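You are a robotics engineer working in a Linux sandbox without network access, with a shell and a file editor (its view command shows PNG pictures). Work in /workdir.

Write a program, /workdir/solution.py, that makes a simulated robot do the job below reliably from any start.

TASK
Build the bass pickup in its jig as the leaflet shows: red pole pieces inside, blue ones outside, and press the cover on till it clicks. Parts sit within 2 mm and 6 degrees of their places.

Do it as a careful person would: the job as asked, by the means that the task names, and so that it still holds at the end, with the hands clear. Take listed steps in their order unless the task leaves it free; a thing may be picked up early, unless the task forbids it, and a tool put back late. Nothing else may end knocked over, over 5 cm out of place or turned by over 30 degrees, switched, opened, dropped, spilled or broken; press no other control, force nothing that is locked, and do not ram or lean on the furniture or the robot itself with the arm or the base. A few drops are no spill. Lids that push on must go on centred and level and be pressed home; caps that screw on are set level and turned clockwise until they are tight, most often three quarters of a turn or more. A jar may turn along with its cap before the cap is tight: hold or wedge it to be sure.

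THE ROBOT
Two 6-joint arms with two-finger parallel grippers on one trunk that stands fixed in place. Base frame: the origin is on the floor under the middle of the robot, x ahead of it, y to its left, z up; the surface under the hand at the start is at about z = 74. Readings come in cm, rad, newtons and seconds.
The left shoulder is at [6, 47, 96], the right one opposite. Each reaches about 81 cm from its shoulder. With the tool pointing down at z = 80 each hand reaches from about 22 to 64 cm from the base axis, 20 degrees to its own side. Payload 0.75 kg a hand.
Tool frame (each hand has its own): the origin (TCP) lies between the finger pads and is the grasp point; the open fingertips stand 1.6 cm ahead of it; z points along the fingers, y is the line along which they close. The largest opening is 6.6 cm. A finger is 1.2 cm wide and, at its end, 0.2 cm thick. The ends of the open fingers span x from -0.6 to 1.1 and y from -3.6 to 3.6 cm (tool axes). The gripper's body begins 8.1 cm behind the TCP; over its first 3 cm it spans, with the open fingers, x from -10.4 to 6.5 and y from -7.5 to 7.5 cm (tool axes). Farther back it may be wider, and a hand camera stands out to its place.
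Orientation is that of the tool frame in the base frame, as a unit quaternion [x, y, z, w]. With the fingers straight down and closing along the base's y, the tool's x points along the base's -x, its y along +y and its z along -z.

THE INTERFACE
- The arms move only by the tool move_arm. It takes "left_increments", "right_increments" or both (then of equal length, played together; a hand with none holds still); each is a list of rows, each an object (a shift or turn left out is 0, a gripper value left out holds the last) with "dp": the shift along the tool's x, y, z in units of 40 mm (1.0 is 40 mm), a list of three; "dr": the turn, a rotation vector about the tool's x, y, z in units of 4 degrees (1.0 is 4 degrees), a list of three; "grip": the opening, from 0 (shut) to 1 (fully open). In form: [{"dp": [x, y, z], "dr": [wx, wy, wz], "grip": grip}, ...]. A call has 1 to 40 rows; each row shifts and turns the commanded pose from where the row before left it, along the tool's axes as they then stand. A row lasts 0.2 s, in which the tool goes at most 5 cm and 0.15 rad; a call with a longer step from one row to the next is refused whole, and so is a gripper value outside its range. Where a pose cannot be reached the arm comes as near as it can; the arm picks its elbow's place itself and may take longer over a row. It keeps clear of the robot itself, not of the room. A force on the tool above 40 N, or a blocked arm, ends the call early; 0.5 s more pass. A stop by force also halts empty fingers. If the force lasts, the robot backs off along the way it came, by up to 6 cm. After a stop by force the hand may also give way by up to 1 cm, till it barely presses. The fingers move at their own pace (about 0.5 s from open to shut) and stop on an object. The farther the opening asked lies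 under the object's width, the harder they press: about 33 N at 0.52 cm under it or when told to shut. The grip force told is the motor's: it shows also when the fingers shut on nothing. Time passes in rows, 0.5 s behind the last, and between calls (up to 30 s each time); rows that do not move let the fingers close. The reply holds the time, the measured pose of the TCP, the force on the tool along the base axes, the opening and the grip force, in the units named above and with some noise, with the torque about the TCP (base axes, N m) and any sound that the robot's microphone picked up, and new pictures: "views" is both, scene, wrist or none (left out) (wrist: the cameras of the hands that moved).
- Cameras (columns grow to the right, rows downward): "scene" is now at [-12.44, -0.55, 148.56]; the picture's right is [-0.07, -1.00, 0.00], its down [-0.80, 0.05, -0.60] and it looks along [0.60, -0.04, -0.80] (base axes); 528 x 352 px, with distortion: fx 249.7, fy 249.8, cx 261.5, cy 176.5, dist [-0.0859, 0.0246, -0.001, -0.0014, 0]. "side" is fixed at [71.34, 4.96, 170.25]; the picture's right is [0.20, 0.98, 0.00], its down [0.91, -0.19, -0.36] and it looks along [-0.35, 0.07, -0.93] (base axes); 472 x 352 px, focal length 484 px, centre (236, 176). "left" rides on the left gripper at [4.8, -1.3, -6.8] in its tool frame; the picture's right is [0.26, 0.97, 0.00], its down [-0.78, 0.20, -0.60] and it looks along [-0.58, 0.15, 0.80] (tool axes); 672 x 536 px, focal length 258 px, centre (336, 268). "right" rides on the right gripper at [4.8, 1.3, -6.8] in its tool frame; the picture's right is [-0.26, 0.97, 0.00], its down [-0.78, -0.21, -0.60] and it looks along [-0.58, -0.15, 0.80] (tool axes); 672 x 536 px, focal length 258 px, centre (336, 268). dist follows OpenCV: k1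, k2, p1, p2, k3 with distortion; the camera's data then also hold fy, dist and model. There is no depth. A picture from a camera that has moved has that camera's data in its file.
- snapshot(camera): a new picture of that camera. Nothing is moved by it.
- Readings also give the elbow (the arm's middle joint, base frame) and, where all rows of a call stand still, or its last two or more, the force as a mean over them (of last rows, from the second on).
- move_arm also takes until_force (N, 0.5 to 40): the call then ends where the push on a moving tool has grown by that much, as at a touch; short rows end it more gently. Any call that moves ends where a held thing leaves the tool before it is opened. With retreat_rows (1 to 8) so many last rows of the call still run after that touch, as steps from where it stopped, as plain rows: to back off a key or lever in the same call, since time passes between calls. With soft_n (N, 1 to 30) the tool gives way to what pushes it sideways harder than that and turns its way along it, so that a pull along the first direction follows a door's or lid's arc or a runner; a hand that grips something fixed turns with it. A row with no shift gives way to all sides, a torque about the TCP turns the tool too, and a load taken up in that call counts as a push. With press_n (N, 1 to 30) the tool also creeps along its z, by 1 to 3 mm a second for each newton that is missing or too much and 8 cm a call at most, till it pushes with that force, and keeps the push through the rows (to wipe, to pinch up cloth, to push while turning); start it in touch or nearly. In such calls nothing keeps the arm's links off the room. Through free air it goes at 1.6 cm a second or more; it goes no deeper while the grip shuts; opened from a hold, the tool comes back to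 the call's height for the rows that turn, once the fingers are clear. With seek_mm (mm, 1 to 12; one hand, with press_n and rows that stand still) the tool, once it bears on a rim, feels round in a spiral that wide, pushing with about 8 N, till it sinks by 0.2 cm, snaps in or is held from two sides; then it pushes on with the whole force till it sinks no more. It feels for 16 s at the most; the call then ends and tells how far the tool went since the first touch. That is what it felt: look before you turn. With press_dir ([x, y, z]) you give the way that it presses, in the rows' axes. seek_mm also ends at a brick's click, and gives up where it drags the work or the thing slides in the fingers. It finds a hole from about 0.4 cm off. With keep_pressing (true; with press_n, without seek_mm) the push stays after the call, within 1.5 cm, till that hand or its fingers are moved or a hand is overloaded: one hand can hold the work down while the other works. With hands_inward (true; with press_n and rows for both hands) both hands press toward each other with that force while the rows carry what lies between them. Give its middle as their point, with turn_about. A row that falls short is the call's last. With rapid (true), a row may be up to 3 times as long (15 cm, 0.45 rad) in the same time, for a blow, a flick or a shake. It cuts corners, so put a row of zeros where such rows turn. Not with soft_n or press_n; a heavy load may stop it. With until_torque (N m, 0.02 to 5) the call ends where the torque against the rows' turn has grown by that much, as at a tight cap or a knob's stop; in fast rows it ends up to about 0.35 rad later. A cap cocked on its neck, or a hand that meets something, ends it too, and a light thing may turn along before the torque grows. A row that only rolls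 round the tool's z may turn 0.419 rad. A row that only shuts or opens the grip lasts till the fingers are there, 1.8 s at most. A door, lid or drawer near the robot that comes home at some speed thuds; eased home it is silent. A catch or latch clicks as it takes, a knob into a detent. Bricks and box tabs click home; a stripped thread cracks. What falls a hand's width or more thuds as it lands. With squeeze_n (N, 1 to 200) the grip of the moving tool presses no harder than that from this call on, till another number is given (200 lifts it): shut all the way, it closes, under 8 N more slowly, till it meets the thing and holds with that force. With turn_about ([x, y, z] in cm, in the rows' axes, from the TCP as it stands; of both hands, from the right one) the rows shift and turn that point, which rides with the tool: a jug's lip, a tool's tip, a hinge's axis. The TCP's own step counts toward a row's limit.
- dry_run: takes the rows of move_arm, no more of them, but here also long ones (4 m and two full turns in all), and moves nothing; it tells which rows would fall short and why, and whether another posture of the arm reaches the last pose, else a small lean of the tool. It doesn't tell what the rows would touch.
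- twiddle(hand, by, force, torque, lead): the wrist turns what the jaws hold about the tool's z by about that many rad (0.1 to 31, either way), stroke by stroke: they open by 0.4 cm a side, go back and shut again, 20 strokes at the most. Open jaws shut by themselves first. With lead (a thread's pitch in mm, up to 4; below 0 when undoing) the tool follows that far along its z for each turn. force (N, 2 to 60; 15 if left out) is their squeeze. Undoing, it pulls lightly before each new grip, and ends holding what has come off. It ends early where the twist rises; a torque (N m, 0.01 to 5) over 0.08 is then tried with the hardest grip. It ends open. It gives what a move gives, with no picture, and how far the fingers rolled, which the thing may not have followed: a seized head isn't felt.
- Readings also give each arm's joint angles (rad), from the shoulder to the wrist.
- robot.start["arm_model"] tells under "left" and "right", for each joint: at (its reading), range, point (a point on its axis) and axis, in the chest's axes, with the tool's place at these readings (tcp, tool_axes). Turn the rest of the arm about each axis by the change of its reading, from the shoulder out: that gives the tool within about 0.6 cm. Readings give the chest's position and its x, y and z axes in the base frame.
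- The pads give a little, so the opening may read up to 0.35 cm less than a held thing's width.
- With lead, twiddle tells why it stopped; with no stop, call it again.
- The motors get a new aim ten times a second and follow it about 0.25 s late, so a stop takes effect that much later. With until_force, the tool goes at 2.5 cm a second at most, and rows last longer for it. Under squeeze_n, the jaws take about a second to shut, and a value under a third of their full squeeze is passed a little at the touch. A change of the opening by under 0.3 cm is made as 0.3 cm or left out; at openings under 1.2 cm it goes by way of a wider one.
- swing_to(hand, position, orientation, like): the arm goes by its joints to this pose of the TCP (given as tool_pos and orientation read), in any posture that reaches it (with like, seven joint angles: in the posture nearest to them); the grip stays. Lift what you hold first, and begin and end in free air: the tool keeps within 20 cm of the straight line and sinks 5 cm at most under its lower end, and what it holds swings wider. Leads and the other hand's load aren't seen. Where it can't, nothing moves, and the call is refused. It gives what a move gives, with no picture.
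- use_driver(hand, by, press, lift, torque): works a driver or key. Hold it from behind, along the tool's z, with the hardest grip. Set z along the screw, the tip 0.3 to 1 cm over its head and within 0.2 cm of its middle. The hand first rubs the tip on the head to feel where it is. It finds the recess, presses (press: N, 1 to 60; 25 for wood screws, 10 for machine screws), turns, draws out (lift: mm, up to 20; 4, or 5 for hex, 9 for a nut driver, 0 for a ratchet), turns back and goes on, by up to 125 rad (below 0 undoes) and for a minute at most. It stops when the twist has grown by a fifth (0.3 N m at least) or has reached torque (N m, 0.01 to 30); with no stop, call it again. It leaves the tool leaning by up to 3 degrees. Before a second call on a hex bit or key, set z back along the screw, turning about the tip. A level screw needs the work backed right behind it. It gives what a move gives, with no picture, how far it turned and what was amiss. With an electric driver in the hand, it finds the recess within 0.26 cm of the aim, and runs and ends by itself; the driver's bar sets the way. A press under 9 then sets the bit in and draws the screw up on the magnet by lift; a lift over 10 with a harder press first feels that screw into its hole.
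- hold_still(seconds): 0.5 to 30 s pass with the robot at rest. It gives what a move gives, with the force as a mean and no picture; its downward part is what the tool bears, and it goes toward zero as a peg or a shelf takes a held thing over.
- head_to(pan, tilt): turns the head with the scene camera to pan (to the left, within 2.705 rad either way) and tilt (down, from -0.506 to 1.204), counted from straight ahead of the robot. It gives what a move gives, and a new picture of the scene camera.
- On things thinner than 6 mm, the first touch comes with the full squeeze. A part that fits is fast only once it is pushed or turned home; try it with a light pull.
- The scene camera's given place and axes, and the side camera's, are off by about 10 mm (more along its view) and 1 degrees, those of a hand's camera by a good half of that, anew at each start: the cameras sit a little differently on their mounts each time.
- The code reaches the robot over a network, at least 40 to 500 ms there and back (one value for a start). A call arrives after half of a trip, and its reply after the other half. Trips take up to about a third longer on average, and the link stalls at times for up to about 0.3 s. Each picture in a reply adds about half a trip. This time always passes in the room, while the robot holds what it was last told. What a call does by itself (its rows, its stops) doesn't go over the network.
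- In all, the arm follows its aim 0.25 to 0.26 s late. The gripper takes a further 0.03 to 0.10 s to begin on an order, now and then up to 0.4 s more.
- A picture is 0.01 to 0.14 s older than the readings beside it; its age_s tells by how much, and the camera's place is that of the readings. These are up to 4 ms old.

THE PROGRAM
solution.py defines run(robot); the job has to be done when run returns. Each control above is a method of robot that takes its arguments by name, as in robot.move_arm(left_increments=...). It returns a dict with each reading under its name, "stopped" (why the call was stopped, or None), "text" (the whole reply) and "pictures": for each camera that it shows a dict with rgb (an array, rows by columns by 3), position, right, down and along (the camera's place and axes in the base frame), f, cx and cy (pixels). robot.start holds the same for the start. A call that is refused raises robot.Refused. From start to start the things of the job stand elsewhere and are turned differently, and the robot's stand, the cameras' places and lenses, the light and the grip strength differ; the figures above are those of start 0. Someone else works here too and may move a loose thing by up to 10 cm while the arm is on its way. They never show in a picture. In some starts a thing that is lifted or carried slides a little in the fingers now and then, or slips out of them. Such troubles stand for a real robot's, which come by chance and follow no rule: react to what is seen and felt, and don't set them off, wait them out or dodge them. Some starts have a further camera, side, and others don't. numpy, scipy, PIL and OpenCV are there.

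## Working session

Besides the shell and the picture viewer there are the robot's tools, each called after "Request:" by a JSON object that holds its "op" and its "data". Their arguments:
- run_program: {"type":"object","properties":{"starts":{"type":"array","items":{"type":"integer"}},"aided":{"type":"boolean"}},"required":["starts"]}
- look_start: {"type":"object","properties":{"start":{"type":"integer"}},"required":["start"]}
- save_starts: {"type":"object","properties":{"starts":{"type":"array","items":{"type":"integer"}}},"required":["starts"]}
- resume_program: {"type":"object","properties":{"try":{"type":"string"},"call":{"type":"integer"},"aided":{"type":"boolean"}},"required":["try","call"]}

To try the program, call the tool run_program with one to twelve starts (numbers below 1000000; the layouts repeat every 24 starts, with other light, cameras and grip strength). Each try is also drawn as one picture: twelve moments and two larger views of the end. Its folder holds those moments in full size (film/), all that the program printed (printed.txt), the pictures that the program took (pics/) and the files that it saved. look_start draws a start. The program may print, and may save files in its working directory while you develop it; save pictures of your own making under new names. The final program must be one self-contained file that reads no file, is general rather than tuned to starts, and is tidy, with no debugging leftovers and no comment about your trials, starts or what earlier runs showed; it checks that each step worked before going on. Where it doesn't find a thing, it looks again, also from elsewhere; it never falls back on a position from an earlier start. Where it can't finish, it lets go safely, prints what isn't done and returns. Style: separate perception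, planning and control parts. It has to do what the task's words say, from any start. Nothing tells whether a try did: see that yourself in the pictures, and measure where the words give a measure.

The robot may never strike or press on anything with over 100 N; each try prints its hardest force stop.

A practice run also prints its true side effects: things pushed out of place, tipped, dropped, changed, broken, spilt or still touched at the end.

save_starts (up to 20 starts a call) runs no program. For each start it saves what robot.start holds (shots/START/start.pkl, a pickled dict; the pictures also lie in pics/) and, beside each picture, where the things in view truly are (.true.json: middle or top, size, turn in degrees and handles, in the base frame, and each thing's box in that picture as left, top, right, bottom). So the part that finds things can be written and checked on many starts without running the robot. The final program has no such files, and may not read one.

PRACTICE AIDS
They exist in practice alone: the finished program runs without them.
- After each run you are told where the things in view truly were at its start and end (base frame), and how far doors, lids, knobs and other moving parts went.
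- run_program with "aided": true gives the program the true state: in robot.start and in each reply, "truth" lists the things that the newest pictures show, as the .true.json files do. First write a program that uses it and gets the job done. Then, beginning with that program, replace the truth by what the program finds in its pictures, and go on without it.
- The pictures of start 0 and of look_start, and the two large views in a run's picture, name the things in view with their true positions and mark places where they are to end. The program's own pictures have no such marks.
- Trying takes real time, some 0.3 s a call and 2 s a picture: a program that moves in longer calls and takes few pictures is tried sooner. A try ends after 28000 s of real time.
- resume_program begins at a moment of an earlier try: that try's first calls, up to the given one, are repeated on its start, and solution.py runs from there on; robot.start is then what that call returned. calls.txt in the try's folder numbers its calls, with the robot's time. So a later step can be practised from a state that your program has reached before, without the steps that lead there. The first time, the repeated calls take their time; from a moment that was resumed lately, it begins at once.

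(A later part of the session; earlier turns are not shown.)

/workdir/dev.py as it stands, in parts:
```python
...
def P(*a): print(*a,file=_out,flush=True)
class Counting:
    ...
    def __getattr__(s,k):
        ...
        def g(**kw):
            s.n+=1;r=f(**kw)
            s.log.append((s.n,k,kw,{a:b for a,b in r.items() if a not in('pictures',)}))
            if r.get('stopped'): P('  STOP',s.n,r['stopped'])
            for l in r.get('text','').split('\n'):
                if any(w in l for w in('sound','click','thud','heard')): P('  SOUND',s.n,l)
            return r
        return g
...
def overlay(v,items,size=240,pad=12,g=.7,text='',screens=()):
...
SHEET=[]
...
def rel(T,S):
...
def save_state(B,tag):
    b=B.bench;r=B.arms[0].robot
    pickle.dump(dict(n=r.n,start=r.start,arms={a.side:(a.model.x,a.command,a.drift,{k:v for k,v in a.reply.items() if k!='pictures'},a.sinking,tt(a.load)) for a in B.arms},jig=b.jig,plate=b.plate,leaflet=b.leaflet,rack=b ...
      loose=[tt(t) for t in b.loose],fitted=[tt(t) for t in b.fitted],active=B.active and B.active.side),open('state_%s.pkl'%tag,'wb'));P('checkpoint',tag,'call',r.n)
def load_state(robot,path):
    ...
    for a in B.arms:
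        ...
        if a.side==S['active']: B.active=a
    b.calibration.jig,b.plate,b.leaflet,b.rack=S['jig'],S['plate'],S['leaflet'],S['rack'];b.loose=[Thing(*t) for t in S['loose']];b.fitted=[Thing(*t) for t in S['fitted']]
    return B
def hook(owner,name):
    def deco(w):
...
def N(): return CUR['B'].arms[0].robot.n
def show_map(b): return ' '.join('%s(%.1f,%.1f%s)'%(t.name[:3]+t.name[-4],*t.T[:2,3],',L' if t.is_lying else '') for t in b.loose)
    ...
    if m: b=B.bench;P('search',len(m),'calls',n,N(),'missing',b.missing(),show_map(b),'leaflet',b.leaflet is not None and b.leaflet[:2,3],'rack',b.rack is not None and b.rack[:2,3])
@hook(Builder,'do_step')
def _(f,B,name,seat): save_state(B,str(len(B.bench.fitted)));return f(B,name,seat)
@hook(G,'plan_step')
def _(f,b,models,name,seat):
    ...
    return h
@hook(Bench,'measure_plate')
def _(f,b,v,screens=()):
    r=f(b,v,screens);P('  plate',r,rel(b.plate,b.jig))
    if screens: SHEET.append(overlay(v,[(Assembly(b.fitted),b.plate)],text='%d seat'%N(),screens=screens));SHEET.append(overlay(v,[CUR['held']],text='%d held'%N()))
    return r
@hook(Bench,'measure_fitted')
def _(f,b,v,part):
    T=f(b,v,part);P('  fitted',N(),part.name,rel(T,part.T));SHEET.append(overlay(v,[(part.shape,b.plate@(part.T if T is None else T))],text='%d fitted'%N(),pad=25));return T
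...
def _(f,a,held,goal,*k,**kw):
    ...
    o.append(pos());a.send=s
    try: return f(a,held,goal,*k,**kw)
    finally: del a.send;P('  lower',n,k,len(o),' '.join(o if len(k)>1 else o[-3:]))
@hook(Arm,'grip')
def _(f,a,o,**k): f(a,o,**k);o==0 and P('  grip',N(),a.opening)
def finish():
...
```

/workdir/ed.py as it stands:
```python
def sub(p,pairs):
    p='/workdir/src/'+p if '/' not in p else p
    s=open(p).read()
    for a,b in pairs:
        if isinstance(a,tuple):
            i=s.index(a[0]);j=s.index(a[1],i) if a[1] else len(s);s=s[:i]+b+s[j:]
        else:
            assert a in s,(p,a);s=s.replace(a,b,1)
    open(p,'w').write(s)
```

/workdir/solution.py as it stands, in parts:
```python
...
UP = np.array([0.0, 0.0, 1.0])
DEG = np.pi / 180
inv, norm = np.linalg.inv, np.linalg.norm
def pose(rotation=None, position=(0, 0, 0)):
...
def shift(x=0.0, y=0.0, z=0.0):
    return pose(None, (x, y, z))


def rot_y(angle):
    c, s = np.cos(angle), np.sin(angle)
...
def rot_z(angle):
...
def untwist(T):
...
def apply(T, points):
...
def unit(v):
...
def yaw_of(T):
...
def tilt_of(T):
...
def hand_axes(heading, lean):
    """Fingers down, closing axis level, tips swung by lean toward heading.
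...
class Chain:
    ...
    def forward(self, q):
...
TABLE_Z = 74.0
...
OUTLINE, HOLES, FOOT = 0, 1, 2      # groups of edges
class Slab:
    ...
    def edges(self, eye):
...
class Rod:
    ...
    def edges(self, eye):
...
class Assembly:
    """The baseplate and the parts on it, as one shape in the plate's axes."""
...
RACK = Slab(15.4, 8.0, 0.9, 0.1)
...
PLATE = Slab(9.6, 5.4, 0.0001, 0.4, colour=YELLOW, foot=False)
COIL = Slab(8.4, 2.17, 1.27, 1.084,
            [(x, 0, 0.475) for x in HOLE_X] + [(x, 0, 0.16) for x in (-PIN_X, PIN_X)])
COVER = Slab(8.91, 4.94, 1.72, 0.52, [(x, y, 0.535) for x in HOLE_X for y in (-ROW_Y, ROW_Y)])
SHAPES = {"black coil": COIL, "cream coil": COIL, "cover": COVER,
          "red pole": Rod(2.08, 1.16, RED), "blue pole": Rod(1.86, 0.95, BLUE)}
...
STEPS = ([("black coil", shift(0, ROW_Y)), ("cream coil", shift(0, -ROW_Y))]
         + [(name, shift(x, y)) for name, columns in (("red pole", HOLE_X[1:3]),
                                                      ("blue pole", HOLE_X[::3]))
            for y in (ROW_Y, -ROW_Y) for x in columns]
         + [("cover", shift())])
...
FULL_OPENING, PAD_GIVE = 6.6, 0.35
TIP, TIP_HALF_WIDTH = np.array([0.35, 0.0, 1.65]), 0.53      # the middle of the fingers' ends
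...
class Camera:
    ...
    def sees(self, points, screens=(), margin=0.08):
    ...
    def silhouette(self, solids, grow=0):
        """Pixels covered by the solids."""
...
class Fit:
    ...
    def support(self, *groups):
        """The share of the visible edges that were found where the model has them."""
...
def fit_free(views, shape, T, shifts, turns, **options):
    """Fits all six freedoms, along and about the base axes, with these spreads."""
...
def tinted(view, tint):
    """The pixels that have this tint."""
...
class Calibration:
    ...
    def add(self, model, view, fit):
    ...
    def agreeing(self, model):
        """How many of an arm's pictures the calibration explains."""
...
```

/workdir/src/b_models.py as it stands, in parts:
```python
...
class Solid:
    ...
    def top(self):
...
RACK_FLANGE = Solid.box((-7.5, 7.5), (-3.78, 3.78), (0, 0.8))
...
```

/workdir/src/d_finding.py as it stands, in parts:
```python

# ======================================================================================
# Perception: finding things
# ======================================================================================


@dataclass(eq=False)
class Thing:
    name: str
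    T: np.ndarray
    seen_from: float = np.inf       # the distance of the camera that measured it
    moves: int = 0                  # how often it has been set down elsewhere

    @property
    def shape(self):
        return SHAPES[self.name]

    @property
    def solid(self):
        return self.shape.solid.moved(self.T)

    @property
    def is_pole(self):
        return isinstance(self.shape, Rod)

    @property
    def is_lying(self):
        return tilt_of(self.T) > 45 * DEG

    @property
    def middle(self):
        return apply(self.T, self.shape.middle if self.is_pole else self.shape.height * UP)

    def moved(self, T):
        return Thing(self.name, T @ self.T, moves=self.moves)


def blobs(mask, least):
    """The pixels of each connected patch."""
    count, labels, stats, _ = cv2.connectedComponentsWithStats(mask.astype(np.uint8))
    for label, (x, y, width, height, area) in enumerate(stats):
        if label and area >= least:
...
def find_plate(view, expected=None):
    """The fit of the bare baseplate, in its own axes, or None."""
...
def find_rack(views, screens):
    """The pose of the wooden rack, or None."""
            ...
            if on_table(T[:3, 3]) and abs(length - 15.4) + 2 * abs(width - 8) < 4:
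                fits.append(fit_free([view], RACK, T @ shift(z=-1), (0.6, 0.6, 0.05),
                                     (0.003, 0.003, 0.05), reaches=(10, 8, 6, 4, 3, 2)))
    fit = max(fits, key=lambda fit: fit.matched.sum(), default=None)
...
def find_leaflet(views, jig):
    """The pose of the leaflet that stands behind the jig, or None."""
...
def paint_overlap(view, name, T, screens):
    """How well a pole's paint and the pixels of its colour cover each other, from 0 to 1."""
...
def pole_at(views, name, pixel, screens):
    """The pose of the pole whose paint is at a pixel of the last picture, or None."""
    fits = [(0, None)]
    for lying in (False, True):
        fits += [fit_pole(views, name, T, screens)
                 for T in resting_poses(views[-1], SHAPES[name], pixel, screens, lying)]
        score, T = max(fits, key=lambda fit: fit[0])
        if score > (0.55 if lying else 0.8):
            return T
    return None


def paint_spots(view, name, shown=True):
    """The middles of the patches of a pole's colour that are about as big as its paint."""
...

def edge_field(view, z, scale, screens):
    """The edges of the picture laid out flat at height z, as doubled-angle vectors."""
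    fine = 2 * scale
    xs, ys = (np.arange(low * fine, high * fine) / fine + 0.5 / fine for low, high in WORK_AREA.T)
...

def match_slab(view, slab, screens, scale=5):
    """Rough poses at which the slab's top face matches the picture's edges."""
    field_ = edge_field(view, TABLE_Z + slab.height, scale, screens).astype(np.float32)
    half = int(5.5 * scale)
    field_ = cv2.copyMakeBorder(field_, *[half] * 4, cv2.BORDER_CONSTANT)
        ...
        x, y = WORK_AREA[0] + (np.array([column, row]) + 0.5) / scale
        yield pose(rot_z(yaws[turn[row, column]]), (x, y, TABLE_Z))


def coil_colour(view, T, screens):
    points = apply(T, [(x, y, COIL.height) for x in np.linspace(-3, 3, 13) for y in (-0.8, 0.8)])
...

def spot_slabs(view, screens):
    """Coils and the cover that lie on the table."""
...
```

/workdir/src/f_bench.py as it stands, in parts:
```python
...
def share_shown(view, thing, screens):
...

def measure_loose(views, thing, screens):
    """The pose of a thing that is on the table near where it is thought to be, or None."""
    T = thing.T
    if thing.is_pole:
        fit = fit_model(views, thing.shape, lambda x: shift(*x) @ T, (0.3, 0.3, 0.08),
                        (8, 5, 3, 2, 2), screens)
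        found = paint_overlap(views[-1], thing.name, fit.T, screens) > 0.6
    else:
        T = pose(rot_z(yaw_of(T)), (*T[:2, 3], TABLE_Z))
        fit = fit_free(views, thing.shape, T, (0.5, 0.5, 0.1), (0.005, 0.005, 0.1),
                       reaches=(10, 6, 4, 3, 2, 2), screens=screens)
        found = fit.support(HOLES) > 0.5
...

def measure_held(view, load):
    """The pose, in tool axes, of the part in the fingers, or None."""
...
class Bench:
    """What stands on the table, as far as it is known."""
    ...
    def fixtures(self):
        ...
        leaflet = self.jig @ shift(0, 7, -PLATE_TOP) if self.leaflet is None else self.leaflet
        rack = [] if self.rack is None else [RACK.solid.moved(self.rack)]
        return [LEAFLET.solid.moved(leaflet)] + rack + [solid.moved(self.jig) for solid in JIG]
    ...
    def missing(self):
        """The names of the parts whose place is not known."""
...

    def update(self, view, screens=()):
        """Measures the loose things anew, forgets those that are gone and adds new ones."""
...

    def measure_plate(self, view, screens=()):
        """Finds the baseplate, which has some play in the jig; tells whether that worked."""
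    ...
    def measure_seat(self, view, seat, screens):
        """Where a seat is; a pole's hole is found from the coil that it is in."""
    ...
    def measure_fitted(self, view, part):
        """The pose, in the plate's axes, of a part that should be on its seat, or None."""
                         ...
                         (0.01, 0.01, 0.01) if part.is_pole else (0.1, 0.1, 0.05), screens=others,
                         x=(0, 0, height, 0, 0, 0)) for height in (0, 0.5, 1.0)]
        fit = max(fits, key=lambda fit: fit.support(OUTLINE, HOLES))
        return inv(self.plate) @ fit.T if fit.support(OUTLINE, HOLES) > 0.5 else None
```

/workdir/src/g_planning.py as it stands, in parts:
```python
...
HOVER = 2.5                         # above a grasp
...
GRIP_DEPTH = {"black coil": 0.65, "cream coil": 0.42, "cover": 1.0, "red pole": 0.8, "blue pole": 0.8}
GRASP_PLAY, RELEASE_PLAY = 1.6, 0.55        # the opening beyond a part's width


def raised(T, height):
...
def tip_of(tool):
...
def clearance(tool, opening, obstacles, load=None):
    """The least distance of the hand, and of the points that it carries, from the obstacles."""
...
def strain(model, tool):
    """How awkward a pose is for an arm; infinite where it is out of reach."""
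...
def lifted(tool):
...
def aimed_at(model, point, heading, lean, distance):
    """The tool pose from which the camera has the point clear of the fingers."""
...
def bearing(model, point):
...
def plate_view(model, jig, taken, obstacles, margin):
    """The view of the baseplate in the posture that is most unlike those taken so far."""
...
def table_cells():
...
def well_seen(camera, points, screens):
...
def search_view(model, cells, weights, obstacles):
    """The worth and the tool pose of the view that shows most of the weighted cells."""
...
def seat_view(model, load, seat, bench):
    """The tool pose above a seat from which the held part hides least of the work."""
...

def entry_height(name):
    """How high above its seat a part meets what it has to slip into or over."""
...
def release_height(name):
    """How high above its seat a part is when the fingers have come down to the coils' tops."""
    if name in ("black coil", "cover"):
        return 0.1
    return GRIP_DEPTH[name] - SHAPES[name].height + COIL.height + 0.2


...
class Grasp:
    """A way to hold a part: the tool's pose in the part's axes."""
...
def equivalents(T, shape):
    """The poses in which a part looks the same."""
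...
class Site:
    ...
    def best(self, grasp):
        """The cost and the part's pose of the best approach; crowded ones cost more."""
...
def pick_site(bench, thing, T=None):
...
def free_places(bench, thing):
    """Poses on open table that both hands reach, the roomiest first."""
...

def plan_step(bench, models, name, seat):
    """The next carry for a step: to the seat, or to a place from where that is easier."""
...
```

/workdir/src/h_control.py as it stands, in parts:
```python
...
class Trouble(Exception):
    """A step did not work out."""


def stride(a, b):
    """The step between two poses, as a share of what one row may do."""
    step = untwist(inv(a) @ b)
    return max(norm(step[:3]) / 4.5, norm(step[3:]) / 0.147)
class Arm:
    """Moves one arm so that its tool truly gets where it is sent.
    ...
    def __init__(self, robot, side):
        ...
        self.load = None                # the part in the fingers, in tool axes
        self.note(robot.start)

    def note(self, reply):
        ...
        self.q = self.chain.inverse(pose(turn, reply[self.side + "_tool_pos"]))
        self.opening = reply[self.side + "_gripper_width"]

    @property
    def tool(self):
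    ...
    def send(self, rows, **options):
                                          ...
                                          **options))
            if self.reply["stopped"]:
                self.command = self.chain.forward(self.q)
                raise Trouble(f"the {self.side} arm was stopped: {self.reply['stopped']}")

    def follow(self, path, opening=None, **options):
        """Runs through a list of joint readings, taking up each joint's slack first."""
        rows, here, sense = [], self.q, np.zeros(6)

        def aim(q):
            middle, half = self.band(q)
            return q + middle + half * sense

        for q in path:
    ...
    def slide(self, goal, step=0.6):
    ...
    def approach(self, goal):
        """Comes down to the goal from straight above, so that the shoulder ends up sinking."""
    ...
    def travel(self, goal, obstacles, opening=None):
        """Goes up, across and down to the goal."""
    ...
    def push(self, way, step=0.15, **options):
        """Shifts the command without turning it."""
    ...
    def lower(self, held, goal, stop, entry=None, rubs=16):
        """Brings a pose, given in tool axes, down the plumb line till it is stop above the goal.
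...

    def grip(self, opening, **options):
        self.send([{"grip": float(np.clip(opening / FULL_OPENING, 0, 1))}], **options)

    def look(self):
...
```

```bash
cd /workdir; python3 - <<'E'
from ed import sub
sub('d_finding.py',[
("(0.6, 0.6, 0.05),\n                                     (0.003, 0.003, 0.05)","(0.6, 0.6, 0.002),\n                                     (1e-4, 1e-4, 0.05)"),
('''    """The pose of the pole whose paint is at a pixel of the last picture, or None."""
    fits = [(0, None)]
''','''    """The score and the pose of the pole whose paint is at a pixel of the last picture."""
    fits = [(0, None)]
'''),
('''        score, T = max(fits, key=lambda fit: fit[0])
        if score > (0.55 if lying else 0.8):
            return T
    return None
''','''        best = max(fits, key=lambda fit: fit[0])
        if best[0] > 0.82:
            break
    return best
'''),
("def paint_spots(view, name, shown=True):","def paint_spots(view, name, shown):"),
(("def edge_field","    fine = 2 * scale"),'''def paint_near(view, thing):
    """The middle of the pixels of a pole's colour round the place where it should be, or None."""
    pixels = np.argwhere(view.tinted[thing.name])[:, ::-1]
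    rays, aim = unit(view.rays(pixels)), unit(thing.middle - view.eye)
    for radius in (1.1, 0.8, 0.7):
        near = norm(rays - aim, axis=1) < radius / norm(thing.middle - view.eye)
        if near.sum() < 10:
            return None
        aim = unit(rays[near].mean(axis=0))
    return pixels[near].mean(axis=0)


def edge_field(view, z, scale, screens):
    """The edges of the picture laid out flat at height z, as doubled-angle vectors."""
'''),
(("def match_slab","    half = int"),'''def match_slab(view, slab, z, screens, scale=5):
    """Rough poses at which the top face of a slab that lies at z matches the picture's edges."""
    field_ = edge_field(view, z + slab.height, scale, screens).astype(np.float32)
'''),
("(x, y, TABLE_Z))\n\n\ndef coil_colour","(x, y, z))\n\n\ndef coil_colour"),
(("def spot_slabs",None),'''def fit_slab(views, slab, T, screens, flat):
    """Fits a coil or the cover that lies flat on the table, or anyhow."""
    if flat:
        T = pose(rot_z(yaw_of(T)), (*T[:2, 3], TABLE_Z))
    rise, tilt = (0.1, 0.005) if flat else (0.8, 0.2)
    return fit_free(views, slab, T, (0.5, 0.5, rise), (tilt, tilt, 0.1), screens=screens,
                    reaches=(10, 6, 4, 3, 2, 2) if flat else (10, 8, 6, 5, 4, 3, 2, 2))


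def spot_slabs(view, slabs, screens, flat):
    """Coils and the cover: those that lie flat on the table, or those that lie on something."""
    fits = [(slab, fit_slab([view], slab, T, screens, flat)) for slab in slabs
            for height in ((0,) if flat else (0.7, 1.7, 3.2))
            for T in match_slab(view, slab, TABLE_Z + height, screens)]
    found = []
    for slab, fit in sorted(fits, key=lambda item: -item[1].matched.sum()):
        whole = fit.shown[[OUTLINE, HOLES]].sum() > 0.65 * len(slab.top.points)
        if whole and fit.support(OUTLINE) > 0.6 and fit.support(HOLES) > 0.5:
            thing = Thing("cover" if slab is COVER else coil_colour(view, fit.T, screens), fit.T)
            if all(other.solid.distance(thing.middle - 0.5 * UP) > 0.5 for other in found):
                found.append(thing)
    return found
'''),
('''    @property
    def middle(self):''','''    @property
    def is_flat(self):
        return tilt_of(self.T) < 3 * DEG and self.T[2, 3] < TABLE_Z + 0.35

    @property
    def middle(self):'''),
])
sub('f_bench.py',[
(("def measure_loose","def measure_held"),'''def measure_loose(views, thing, screens):
    """The pose of a loose thing that is near where it is thought to be, or None."""
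    if thing.is_pole:
        pixel = paint_near(views[-1], thing)
        score, T = (0, None) if pixel is None else pole_at(views, thing.name, pixel, screens)
        return T if score > 0.6 else None
    fit = fit_slab(views, thing.shape, thing.T, screens, thing.is_flat)
    return fit.T if min(fit.support(HOLES), fit.support(OUTLINE)) > 0.5 else None


'''),
("rack = [] if self.rack is None else [RACK.solid.moved(self.rack)]",
 "rack = [] if self.rack is None else [s.moved(self.rack) for s in (RACK.solid, RACK_FLANGE)]"),
(("    def update(self","    def measure_plate"),'''    def find_fixtures(self, views):
        if self.leaflet is None:
            self.leaflet = find_leaflet(views, self.jig)
        if self.rack is None:
            self.rack = find_rack(views, self.fixtures())

    def remeasure(self, view, screens=()):
        """Measures the loose things in view anew, and forgets those that are gone."""
        for thing in list(self.loose):
            distance, others = norm(thing.middle - view.eye), self.screens(thing) + list(screens)
            if distance < min(thing.seen_from + 10, 32) and share_shown(view, thing, others) > 0.9:
                T = measure_loose([view], thing, others)
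                if T is None:
                    self.loose.remove(thing)
                elif distance < thing.seen_from + 3:
                    thing.T, thing.seen_from = T, distance

    def discover(self, view, anywhere):
        """Adds the missing parts that a picture shows: on the table, or lying anywhere."""
        placed = self.loose + [part.moved(self.plate) for part in self.fitted]
        known, spotted = self.screens(), []
        shown = ~view.silhouette(known[:1] + [thing.solid for thing in placed if thing.is_pole], 2)
        for name in ("red pole", "blue pole"):
            for pixel in paint_spots(view, name, shown):
                score, T = pole_at([view], name, pixel, known)
                spotted += [Thing(name, T)] * int(score > 0.72)
        slabs = {SHAPES[name] for name in self.missing()} & {COIL, COVER}
        spotted += spot_slabs(view, slabs, known, flat=True)
        if anywhere and not any(thing.name in self.missing() for thing in spotted):
            spotted += spot_slabs(view, slabs, known[:1], flat=False)
        for thing in spotted:
            wanted = thing.is_pole or thing.name in self.missing()
            apart = all(norm(thing.middle - other.middle) > 0.8 for other in placed)
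            if wanted and apart and share_shown(view, thing, known) > 0.6:
                thing.seen_from = norm(thing.middle - view.eye)
                self.loose.append(thing)
                placed.append(thing)

'''),
('''        return inv(self.plate) @ fit.T if fit.support(OUTLINE, HOLES) > 0.5 else None
''','''        painted = not part.is_pole or paint_overlap(view, part.name, fit.T, others) > 0.5
        return inv(self.plate) @ fit.T if painted and fit.support(OUTLINE, HOLES) > 0.5 else None
'''),
("for height in (0, 0.5, 1.0)]","for height in (0, 0.45, 0.9, 1.3)]"),
])
sub('g_planning.py',[
('''def entry_height(name):''','''def inspection_view(model, tool, thing, bench):
    """A pose near the tool's from which the camera sees a fitted part at a slant."""
    rim, options = apply(bench.plate, PLATE.top.points), []
    for offset in itertools.product(range(-9, 10, 3), range(-9, 10, 3), (0, 3)):
        moved = shift(*offset) @ lifted(tool)
        if strain(model, moved) < 3:
            camera = model.camera(moved, FULL_OPENING)
            sight = camera.eye - thing.middle
            shown = 2 * share_shown(camera, thing, []) + camera.sees(rim).mean()
            slant = np.arccos(unit(sight)[2])
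            options.append((abs(slant / DEG - 35) / 12 + norm(sight) / 6 - 3 * shown, moved))
    for _, moved in sorted(options, key=lambda option: option[0]):
        if clearance(moved, FULL_OPENING, bench.obstacles()) > 1.2:
            return moved
    return lifted(tool)


def press_pose(model, point, obstacles):
    """The easiest pose in which the shut fingers' lowest corner is on a point, or None."""
    options = []
    for heading, lean in itertools.product(range(0, 360, 10), range(9, 46, 3)):
        tool = pose(hand_axes(heading * DEG, -lean * DEG), point) @ shift(*-PRESSING_CORNER)
        cost = strain(model, tool) + strain(model, lifted(tool)) / 2 + (lean / 28) ** 2
        if cost < np.inf:
            room = clearance(tool, 0.0, obstacles)
            options.append((cost + 12 * max(0.45 - room, 0), room, tool))
    return min((option for option in options if option[1] > 0), key=lambda option: option[0],
               default=[None])[-1]


def entry_height(name):'''),
('''        return 0.1
    return GRIP_DEPTH[name] - SHAPES[name].height + COIL.height + 0.2
''','''        return 0.12
    return max(GRIP_DEPTH[name] - SHAPES[name].height + COIL.height + 0.2, 0.45)
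'''),
('''    """How high above its seat a part is when the fingers have come down to the coils' tops."""''',
 '''    """How high above its seat a part is let go, with the fingers clear of the coils' tops."""'''),
('''GRASP_PLAY, RELEASE_PLAY = 1.6, 0.55        # the opening beyond a part's width
''','''GRASP_PLAY, RELEASE_PLAY = 1.6, 0.55        # the opening beyond a part's width
PRESSING_CORNER = TIP - (TIP_HALF_WIDTH, 0, 0)
'''),
('''def plan_step(bench''','''def resting_place(bench, model, tool, load):
    """Where to leave a part, however it sits in the fingers: upright if that can be done."""
    grasp, places = Grasp(model, inv(load.T), 0), list(free_places(bench, load))
    for T in places:
        cost, T = pick_site(bench, load, T).best(grasp)
        if cost < np.inf:
            return T
    for T in places:
        T = pose((tool @ load.T)[:3, :3], T[:3, 3])
        T = raised(T, TABLE_Z - apply(T, load.shape.solid.corners)[:, 2].min())
        if strain(model, T @ grasp.tool) < np.inf:
            return T
    return None


def plan_step(bench'''),
])
sub('h_control.py',[
('''    """A step did not work out."""
''','''    """A step did not work out."""


class Slipped(Trouble):
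    """The part has left the fingers."""
'''),
('''        self.note(robot.start)
''','''        self.clicked = False
        self.note(robot.start)
'''),
('''        self.opening = reply[self.side + "_gripper_width"]
''','''        self.opening = reply[self.side + "_gripper_width"]
        self.clicked |= "click" in reply.get("text", "").lower()
'''),
(("            if self.reply[\"stopped\"]:","    def follow"),'''            if self.reply["stopped"]:
                self.command = self.chain.forward(self.q)
            if self.load and not self.holds(self.load):
                name, self.load = self.load.name, None
                raise Slipped(f"the {name} slipped out of the fingers")
            if self.reply["stopped"]:
                raise Trouble(f"the {self.side} arm was stopped: {self.reply['stopped']}")

    def holds(self, thing):
        return -PAD_GIVE - 0.1 < self.opening - thing.shape.width < 0.2

'''),
('''    def grip(self, opening, **options):
        self.send([{"grip": float(np.clip(opening / FULL_OPENING, 0, 1))}], **options)
''','''    def bear_down(self, depth):
        """Presses on what the fingers touch till it clicks, or the command is depth beyond it.

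        The loaded arm gives way upward and outward, so the command goes down and inward.
        """
        way = -UP - 0.3 * unit((self.tool[:3, 3] - self.chain.shoulder) * (1, 1, 0))
        steps = 0
        while steps * 0.6 < depth and not self.clicked:
            self.push(0.6 * way, 0.2)
            steps += 1
        self.push(-0.6 * steps * way, 0.6)

    def grip(self, opening):
        self.send([{"grip": float(np.clip(opening / FULL_OPENING, 0, 1))}])
'''),
])
open('src/i_task.py','w').write('''

# ======================================================================================
# The job
# ======================================================================================


class Builder:
    """Works through the leaflet's steps with one hand at a time."""

    def __init__(self, robot):
        self.arms = [Arm(robot, side) for side in ("left", "right")]
        self.bench = Bench()
        self.active = None
        self.last_seen = None           # where a part was when it got lost

    def park(self, arm):
        side = np.sign(arm.chain.shoulder[1])
        arm.travel(pose(hand_axes(-0.3 * side, 0), (30, 42 * side, TABLE_Z + 26)),
                   self.bench.obstacles())

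    def use(self, arm):
        if self.active not in (None, arm):
            self.park(self.active)
        self.active = arm

    def calibrate(self, arm):
        """Looks at the bare baseplate in many postures; gives the pictures."""
        bench, taken, pictures = self.bench, [], []
        self.use(arm)
        for count in range(16):
            if bench.jig is None:
                point = np.array([54.0, 5.0 + (0, 12, -12, 24)[count % 4], TABLE_Z])
                tool = aimed_at(arm.model, point, bearing(arm.model, point) + 0.3, 25 * DEG,
                                30 + count // 4 * 2)
            else:
                tool = plate_view(arm.model, bench.jig, taken, bench.obstacles(),
                                  6 if bench.calibration.agreeing(arm.model) < 3 else 3)
            if tool is None:
                break
            arm.travel(tool, bench.obstacles(), FULL_OPENING)
            view = arm.look()
            taken.append(view.q)
            pictures.append(view.picture)
            fit = find_plate(view, bench.jig)
            if fit is not None:
                bench.calibration.add(arm.model, view, fit)
                if bench.calibration.agreeing(arm.model) >= 9:
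                    break
        if bench.jig is None or bench.calibration.agreeing(arm.model) < 5:
            raise Trouble(f"the {arm.side} camera did not find the baseplate")
        return pictures

    def survey(self):
        """Calibrates both arms, then finds the leaflet, the rack and the parts."""
        bench = self.bench
        self.park(self.arms[1])
        pictures = [(arm.model, picture) for arm in self.arms for picture in self.calibrate(arm)]
        bench.plate = bench.jig
        bench.find_fixtures([model.view(picture, FULL_OPENING) for model, picture in pictures])
        self.search()

    def search(self):
        """Looks over the table, first where a part got lost, till all parts are found."""
        bench, cells, near = self.bench, table_cells(), self.last_seen
        weights = 1.0 * (bench.fixtures()[0].distance(cells) > 0)
        if near is not None:
            weights *= 0.04 + np.exp(-(norm((cells - near)[:, :2], axis=1) / 11) ** 2)
        for count in range(16):
            if not bench.missing() and (bench.leaflet is not None or bench.fitted or count > 7):
                break
            options = [(*search_view(arm.model, cells, weights, bench.obstacles()), arm)
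                       for arm in self.arms]
            _, tool, arm = max(options, key=lambda o: o[0] * (1.6 if o[2] is self.active else 1))
            if tool is not None:
                self.use(arm)
                arm.travel(tool, bench.obstacles(), FULL_OPENING)
                view = arm.look()
                bench.find_fixtures([view])
                bench.remeasure(view)
                bench.discover(view, anywhere=near is not None or count > 7)
                weights[well_seen(view, cells, bench.screens())] *= 0.25
        self.last_seen = None

    def locate(self, arm, thing, grasp, views):
        """Measures a thing under the hand, and makes sure that the grasp still fits it."""
        bench, planned = self.bench, thing.T
        views.append(arm.look())
        bench.loose.remove(thing)
        T = measure_loose(views, thing, bench.screens())
        if T is None:
            self.last_seen = thing.middle
            raise Trouble(f"the {thing.name} is not where it was")
        thing.T = min(equivalents(T, thing.shape), key=lambda T: norm(T - planned))
        thing.seen_from = norm(thing.middle - views[-1].eye)
        if len(views) == 1:
            bench.remeasure(views[0], [thing.solid])
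        bench.loose.append(thing)
        tool = thing.T @ grasp
        if (norm(untwist(inv(planned) @ thing.T)[3:]) > 20 * DEG or strain(arm.model, tool) == np.inf
                or clearance(tool, thing.shape.width + GRASP_PLAY, bench.obstacles(thing)) < -0.05):
            raise Trouble(f"the {thing.name} needs another grasp")

    def take(self, arm, carry):
        """Picks a thing up."""
        bench, thing, grasp = self.bench, carry.thing, carry.grasp.tool
        thing.T, opening, views = carry.source, thing.shape.width + GRASP_PLAY, []
        arm.travel(lifted(thing.T @ grasp), bench.obstacles(), opening)
        self.locate(arm, thing, grasp, views)
        arm.approach(raised(thing.T @ grasp, HOVER))
        self.locate(arm, thing, grasp, views)
        arm.lower(inv(grasp), thing.T, 0.05, rubs=3)
        arm.grip(0)
        bench.loose.remove(thing)
        if not arm.holds(thing):
            self.last_seen = thing.middle
            arm.grip(opening)
            raise Trouble(f"the fingers did not close on the {thing.name}")
        held = inv(grasp)
        held[::2, 3] = (inv(arm.tool) @ thing.T)[::2, 3]
        arm.load = Thing(thing.name, held, moves=thing.moves)
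        arm.slide(lifted(arm.tool))

    def check_load(self, arm):
        """Measures the part in the fingers; gives the picture, and whether it was seen."""
        view = arm.look()
        held = measure_held(view, arm.load)
        if held is not None:
            arm.load.T = held
        return view, held is not None

    def let_go(self, arm, play):
        load, arm.load = arm.load, None
        arm.grip(load.shape.width + play)
        arm.slide(lifted(arm.tool))

    def set_down(self, arm, T):
        """Leaves the held part on the table."""
        bench, load = self.bench, arm.load
        arm.travel(raised(T, 3) @ inv(load.T), bench.obstacles())
        planned = load.T
        self.check_load(arm)
        if norm(untwist(inv(planned) @ load.T)[3:]) > 10 * DEG:
            raise Trouble(f"the {load.name} has turned in the fingers")
        arm.approach(raised(T, 1.2) @ inv(load.T))
        arm.lower(load.T, T, -0.1, rubs=1)
        load.moves += 1
        bench.loose.append(load.moved(arm.tool))
        self.let_go(arm, GRASP_PLAY)

    def free_hand(self):
        """Puts away what a hand still holds after a mishap."""
        arm = self.active
        if arm and arm.load:
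            arm.slide(lifted(arm.tool))
            self.check_load(arm)
            T = resting_place(self.bench, arm.model, arm.tool, arm.load)
            if T is None:
                raise Trouble(f"there is no place to leave the {arm.load.name}")
            self.set_down(arm, T)

    def insert(self, arm, seat):
        """Lowers the held part into its seat, given in the plate's axes, and lets go."""
        bench, load, entry = self.bench, arm.load, entry_height(arm.load.name)
        for attempt in range(5):
            tool = seat_view(arm.model, load, bench.plate @ seat, bench)
            if attempt:
                arm.slide(raised(arm.tool, 2.4), 0.4)
                arm.slide(tool)
            else:
                arm.travel(tool, bench.obstacles())
            view, seen = self.check_load(arm)
            screens = [load.solid.moved(view.tool)]
            bench.measure_plate(view, screens)
            goal = bench.measure_seat(view, seat, screens)
            tool = goal @ inv(load.T)
            stop = next((h for h in np.arange(release_height(load.name) - 0.05, entry - 0.17, 0.03)
                         if clearance(raised(tool, h), load.shape.width + RELEASE_PLAY,
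                                      bench.obstacles()) > 0.04), None)
            if not seen or stop is None or strain(arm.model, raised(tool, stop)) == np.inf:
                raise Trouble(f"the {load.name} sits badly in the fingers")
            arm.approach(raised(tool, entry + 1.1))
            if arm.lower(load.T, goal, stop, entry) < max(stop + 0.1, entry / 2):
                self.let_go(arm, RELEASE_PLAY)
                return
        raise Trouble(f"the {load.name} does not go in")

    def press(self, arm, thing, depth):
        """Presses on the middle of a part with the shut fingers."""
        bench, point = self.bench, apply(thing.T, thing.shape.height * UP)
        obstacles = [solid for solid in bench.obstacles() if solid.top > point[2] - 0.1]
        tool = press_pose(arm.model, point, obstacles)
        if tool is None:
            raise Trouble(f"the {thing.name} cannot be pressed")
        arm.travel(lifted(tool), bench.obstacles(), 0.0)
        arm.approach(raised(tool, 1.2))
        contact = pose(None, point)
        arm.lower(inv(tool) @ contact, contact, 0.0, rubs=1)
        arm.bear_down(depth)
        arm.slide(lifted(arm.tool))

    def inspect(self, arm, part, tool):
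        """A part's pose, and how far it stands above its seat; None if it is not in the seat."""
        bench, thing = self.bench, part.moved(self.bench.plate)
        arm.travel(inspection_view(arm.model, tool, thing, bench), bench.obstacles(), FULL_OPENING)
        view = arm.look()
        bench.measure_plate(view, [thing.solid])
        T = bench.measure_fitted(view, part)
        if T is None:
            return None
        thing.T = bench.plate @ T
        ends = np.outer((-0.4, 0.4), (part.shape.length, 0, 0))
        miss = apply(T, ends) - apply(part.T, ends)
        if norm(miss[:, :2], axis=1).max() > 0.3 or miss[:, 2].max() > entry_height(part.name) - 0.25:
            bench.loose.append(thing)
            return None
        return thing, miss[:, 2].max()

    def bring_home(self, arm, part, tool):
        """Checks a part that was put on its seat and presses it if need be; tells if it is home."""
        snaps = part.name == "cover"
        for depth in (5.0, 6.5, 6.5, None) if snaps else (0.6, 1.8, None):
            found = self.inspect(arm, part, tool)
            if found is None:
                return False
            thing, height = found
            if height < 0.3 and (arm.clicked or not snaps):
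                self.bench.fitted.append(part)
                return True
            if depth is not None:
                self.press(arm, thing, depth)
        self.bench.loose.append(thing)
        return False

    def try_step(self, name, seat):
        """One pick and place toward a step; tells whether the step is done."""
        bench = self.bench
        self.free_hand()
        self.search()
        carry = plan_step(bench, [arm.model for arm in self.arms], name, seat)
        if carry is None:
            bench.loose = [thing for thing in bench.loose if thing.name != name]
            raise Trouble(f"no {name} is in reach")
        arm = next(arm for arm in self.arms if arm.model is carry.grasp.model)
        self.use(arm)
        self.take(arm, carry)
        if not carry.to_seat:
            self.set_down(arm, carry.target)
            return False
        arm.clicked = False
        try:
            self.insert(arm, pose((inv(bench.plate) @ carry.target)[:3, :3], seat[:3, 3]))
        except Slipped:
            if norm((arm.tool - bench.plate @ seat)[:2, 3]) > 3:
                raise
        if not self.bring_home(arm, Thing(name, seat), carry.target @ carry.grasp.tool):
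            self.last_seen = bench.plate[:3, 3]
            raise Trouble(f"the {name} is not on its seat")
        return True

    def do_step(self, name, seat):
        for _ in range(12):
            try:
                if self.try_step(name, seat):
                    return
            except Trouble as trouble:
                print(f"Trying again: {trouble}.")
                if isinstance(trouble, Slipped):
                    self.last_seen = tip_of(self.active.tool)
        raise Trouble(f"the {name} could not be fitted")

    def withdraw(self):
        """Leaves both hands empty and clear of the work."""
        for _ in range(3):
            try:
                self.free_hand()
                if self.active:
                    self.park(self.active)
                return
            except Trouble as trouble:
                print(f"While withdrawing: {trouble}.")


def run(robot):
    builder = Builder(robot)
    try:
        builder.survey()
        for name, seat in STEPS:
            builder.do_step(name, seat)
        print("The pickup is built and its cover has clicked home.")
    except (Trouble, robot.Refused) as trouble:
        left = [name for name, _ in STEPS[len(builder.bench.fitted):]]
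        print(f"Stopped: {trouble}. Not fitted: {', '.join(left)}.")
    builder.withdraw()
''')
E
python3 - <<'E'
import sys;sys.path.insert(0,'/workdir')
from ed import sub
sub('/workdir/devlib.py',[
("            if r.get('stopped'): P('  STOP',s.n,r['stopped'])\n","            if r.get('stopped'): P('  STOP',s.n,r['stopped'])\n"),
("                if any(w in l for w in('sound','click','thud','heard')): P('  SOUND',s.n,l)\n",
 "                if l and not l.startswith(('left','right','time_s','chest','head pan','Shown','pict')) and k!='snapshot': P('  TEXT',s.n,l[:260])\n"),
("@hook(Builder,'do_step')\ndef _(f,B,name,seat): save_state(B,str(len(B.bench.fitted)));return f(B,name,seat)\n",
 """def print(*a): P('PRINT',N(),*a)
@hook(Builder,'try_step')
def _(f,B,name,seat): save_state(B,str(N()));return f(B,name,seat)
@hook(Builder,'locate')
def _(f,B,arm,thing,grasp,views):
    T=thing.T;n=len(B.bench.loose)
    try: f(B,arm,thing,grasp,views)
    except Trouble:
        if views: SHEET.append(overlay(views[-1],[(thing.shape,thing.T)],text='%d LOCATE'%N(),pad=40))
        raise
    finally:
        if norm((T-thing.T)[:3,3])>.4 or n!=len(B.bench.loose): P('  located',N(),rel(thing.T,T),show_map(B.bench) if n!=len(B.bench.loose) else '')
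@hook(Arm,'bear_down')
def _(f,a,depth):
    T=a.tool;o=[];send=a.send;r=unit((T[:3,3]-a.chain.shoulder)*(1,1,0));A=np.array([r,np.cross(UP,r),UP]);n=N()
    def s(rows,**kw): send(rows,**kw);o.append('%.0f,%.0f,%.1f/%.0f,%.0f,%.0f'%(*A@(tip_of(a.tool)-tip_of(T))*10,*A@a.reply[a.side+'_contact_force']))
    a.send=s
    try: return f(a,depth)
    finally: del a.send;P('  bear',n,depth,a.clicked,' '.join(o))
"""),
("P('checkpoint',tag,'call',r.n)","P('checkpoint',tag,'t=%.0f'%(B.active.reply['time_s'] if B.active else 0),time.strftime('%X'))"),
("active=B.active and B.active.side)","active=B.active and B.active.side,last_seen=B.last_seen)"),
("pickle.dump(dict(n=r.n,start=r.start,","pickle.dump(dict(n=r.n,start={**r.start,'pictures':{k:{**v,'rgb':np.zeros(v['rgb'].shape[:2]+(0,))} for k,v in r.start['pictures'].items()}},"),
("    return B\ndef hook","    B.last_seen=S.get('last_seen');return B\ndef hook"),
(("@hook(Bench,'measure_plate')","@hook(Bench,'measure_fitted')"),"""@hook(Bench,'measure_plate')
def _(f,b,v,screens=()):
    r=f(b,v,screens)
    if not r or norm((b.plate-b.jig)[:3,3])>.15: P('  plate',r,rel(b.plate,b.jig))
    if CUR['B'].active.load: SHEET.append(overlay(v,[(Assembly(b.fitted),b.plate),CUR['held']],text='%d seat'%N()))
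    return r
"""),
("P('  lower',n,k,len(o),' '.join(o if len(k)>1 else o[-3:]))","P('  lower',n,'%.2f'%k[0],len(o),' '.join(o[1:] if len(k)>1 else o[-1:]))"),
("def _(f,a,o,**k): f(a,o,**k);o==0 and P('  grip',N(),a.opening)","def _(f,a,o): f(a,o);o==0 and min(abs(a.opening-w) for w in(.8,2.08,4.87))>.06 and P('  grip',N(),a.opening)"),
])
open('/workdir/full.py','w').write('''_run=run
def run(robot):
    import resource
    try: _run(robot)
    except Exception: P(traceback.format_exc());raise
    finally:
        P('END',N(),time.strftime('%X'),'cpu %.0f mem %.0f'%(time.process_time(),resource.getrusage(0).ru_maxrss/1000));finish()
''')
E
cat devlib.py full.py > dev.py; ./build.sh dev.py; python3 -m pyflakes solution.py 2>&1 | head
```

```text
python3.13: No module named pyflakes
```

```bash
cd /workdir; cat tab.py; ls shots/17 shots/17/pics; python3 -c "
import json;d=json.load(open('shots/17/pics/000_scene.true.json'));print(json.dumps(d)[:900])"; grep -h "leaflet \[" runs/024*/dev.txt | sed 's/.*leaflet/leaflet/'
```

```text
import json,glob,pickle
for s in range(24):
    T={}
    for f in glob.glob(f'shots/{s}/pics/*.true.json'):
        for t in json.load(open(f))['things']:
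            T[(t['name'],tuple(t['centre']))]=t
    d=pickle.load(open(f'shots/{s}/start.pkl','rb'))
    print('==',s,list(d['pictures']),d['left_tool_pos'],d['right_tool_pos'],d['chest position'],d['head pan, tilt'])
    by={}
    for (n,c),t in sorted(T.items()):
        by.setdefault(n,[]).append((c,t['yaw'],t['tilt']) if 'pole' not in n else c[:2]+((t['tilt'],) if t['tilt'] else ()))
    for n,v in by.items(): print('  ',n,v, [t['size'] for (m,c),t in T.items() if m==n][0])
shots/17:
pics
start.pkl

shots/17/pics:
000_left.json
000_left.png
000_left.true.json
000_right.json
000_right.png
000_right.true.json
000_scene.json
000_scene.png
000_scene.true.json
000_side.json
000_side.png
000_side.true.json
{"time_s": 0.0, "things": [{"name": "cream coil", "centre": [59.4, 18.1, 74.6], "size": [8.4, 2.2, 1.3], "yaw": 86.0, "tilt": 0, "foot_top_z": [74.0, 75.3], "box": [147, 160, 171, 169]}, {"name": "black coil", "centre": [57.2, -33.8, 74.6], "size": [8.4, 2.2, 1.3], "yaw": -98.0, "tilt": 0, "foot_top_z": [74.0, 75.3], "box": [282, 140, 303, 147]}, {"name": "tall red pole piece", "centre": [40.7, 10.7, 75.0], "size": [1.0, 1.0, 2.1], "yaw": -80.0, "tilt": 0, "foot_top_z": [74.0, 76.1]}, {"name": "tall red pole piece", "centre": [36.7, -0.6, 75.0], "size": [1.0, 1.0, 2.1], "yaw": -47.0, "tilt": 0, "foot_top_z": [74.0, 76.1]}, {"name": "tall red pole piece", "centre": [52.1, 25.6, 75.8], "size": [1.0, 1.0, 2.1], "yaw": -153.0, "tilt": 0, "foot_top_z": [74.8, 76.9]}, {"name": "tall red pole piece", "centre": [51.9, -12.8, 75.0], "size": [1.0, 1.0, 2.1], "yaw": -160.0, "tilt": 0, "foot_top_z":
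leaflet [72.71 16.97] rack [56.38 21.95]
leaflet [70.67  4.34] rack [51.48 18.57]
leaflet [73.27 -8.72] rack [55.79 18.38]
leaflet [71.57 13.60] rack [51.89 27.61]
```

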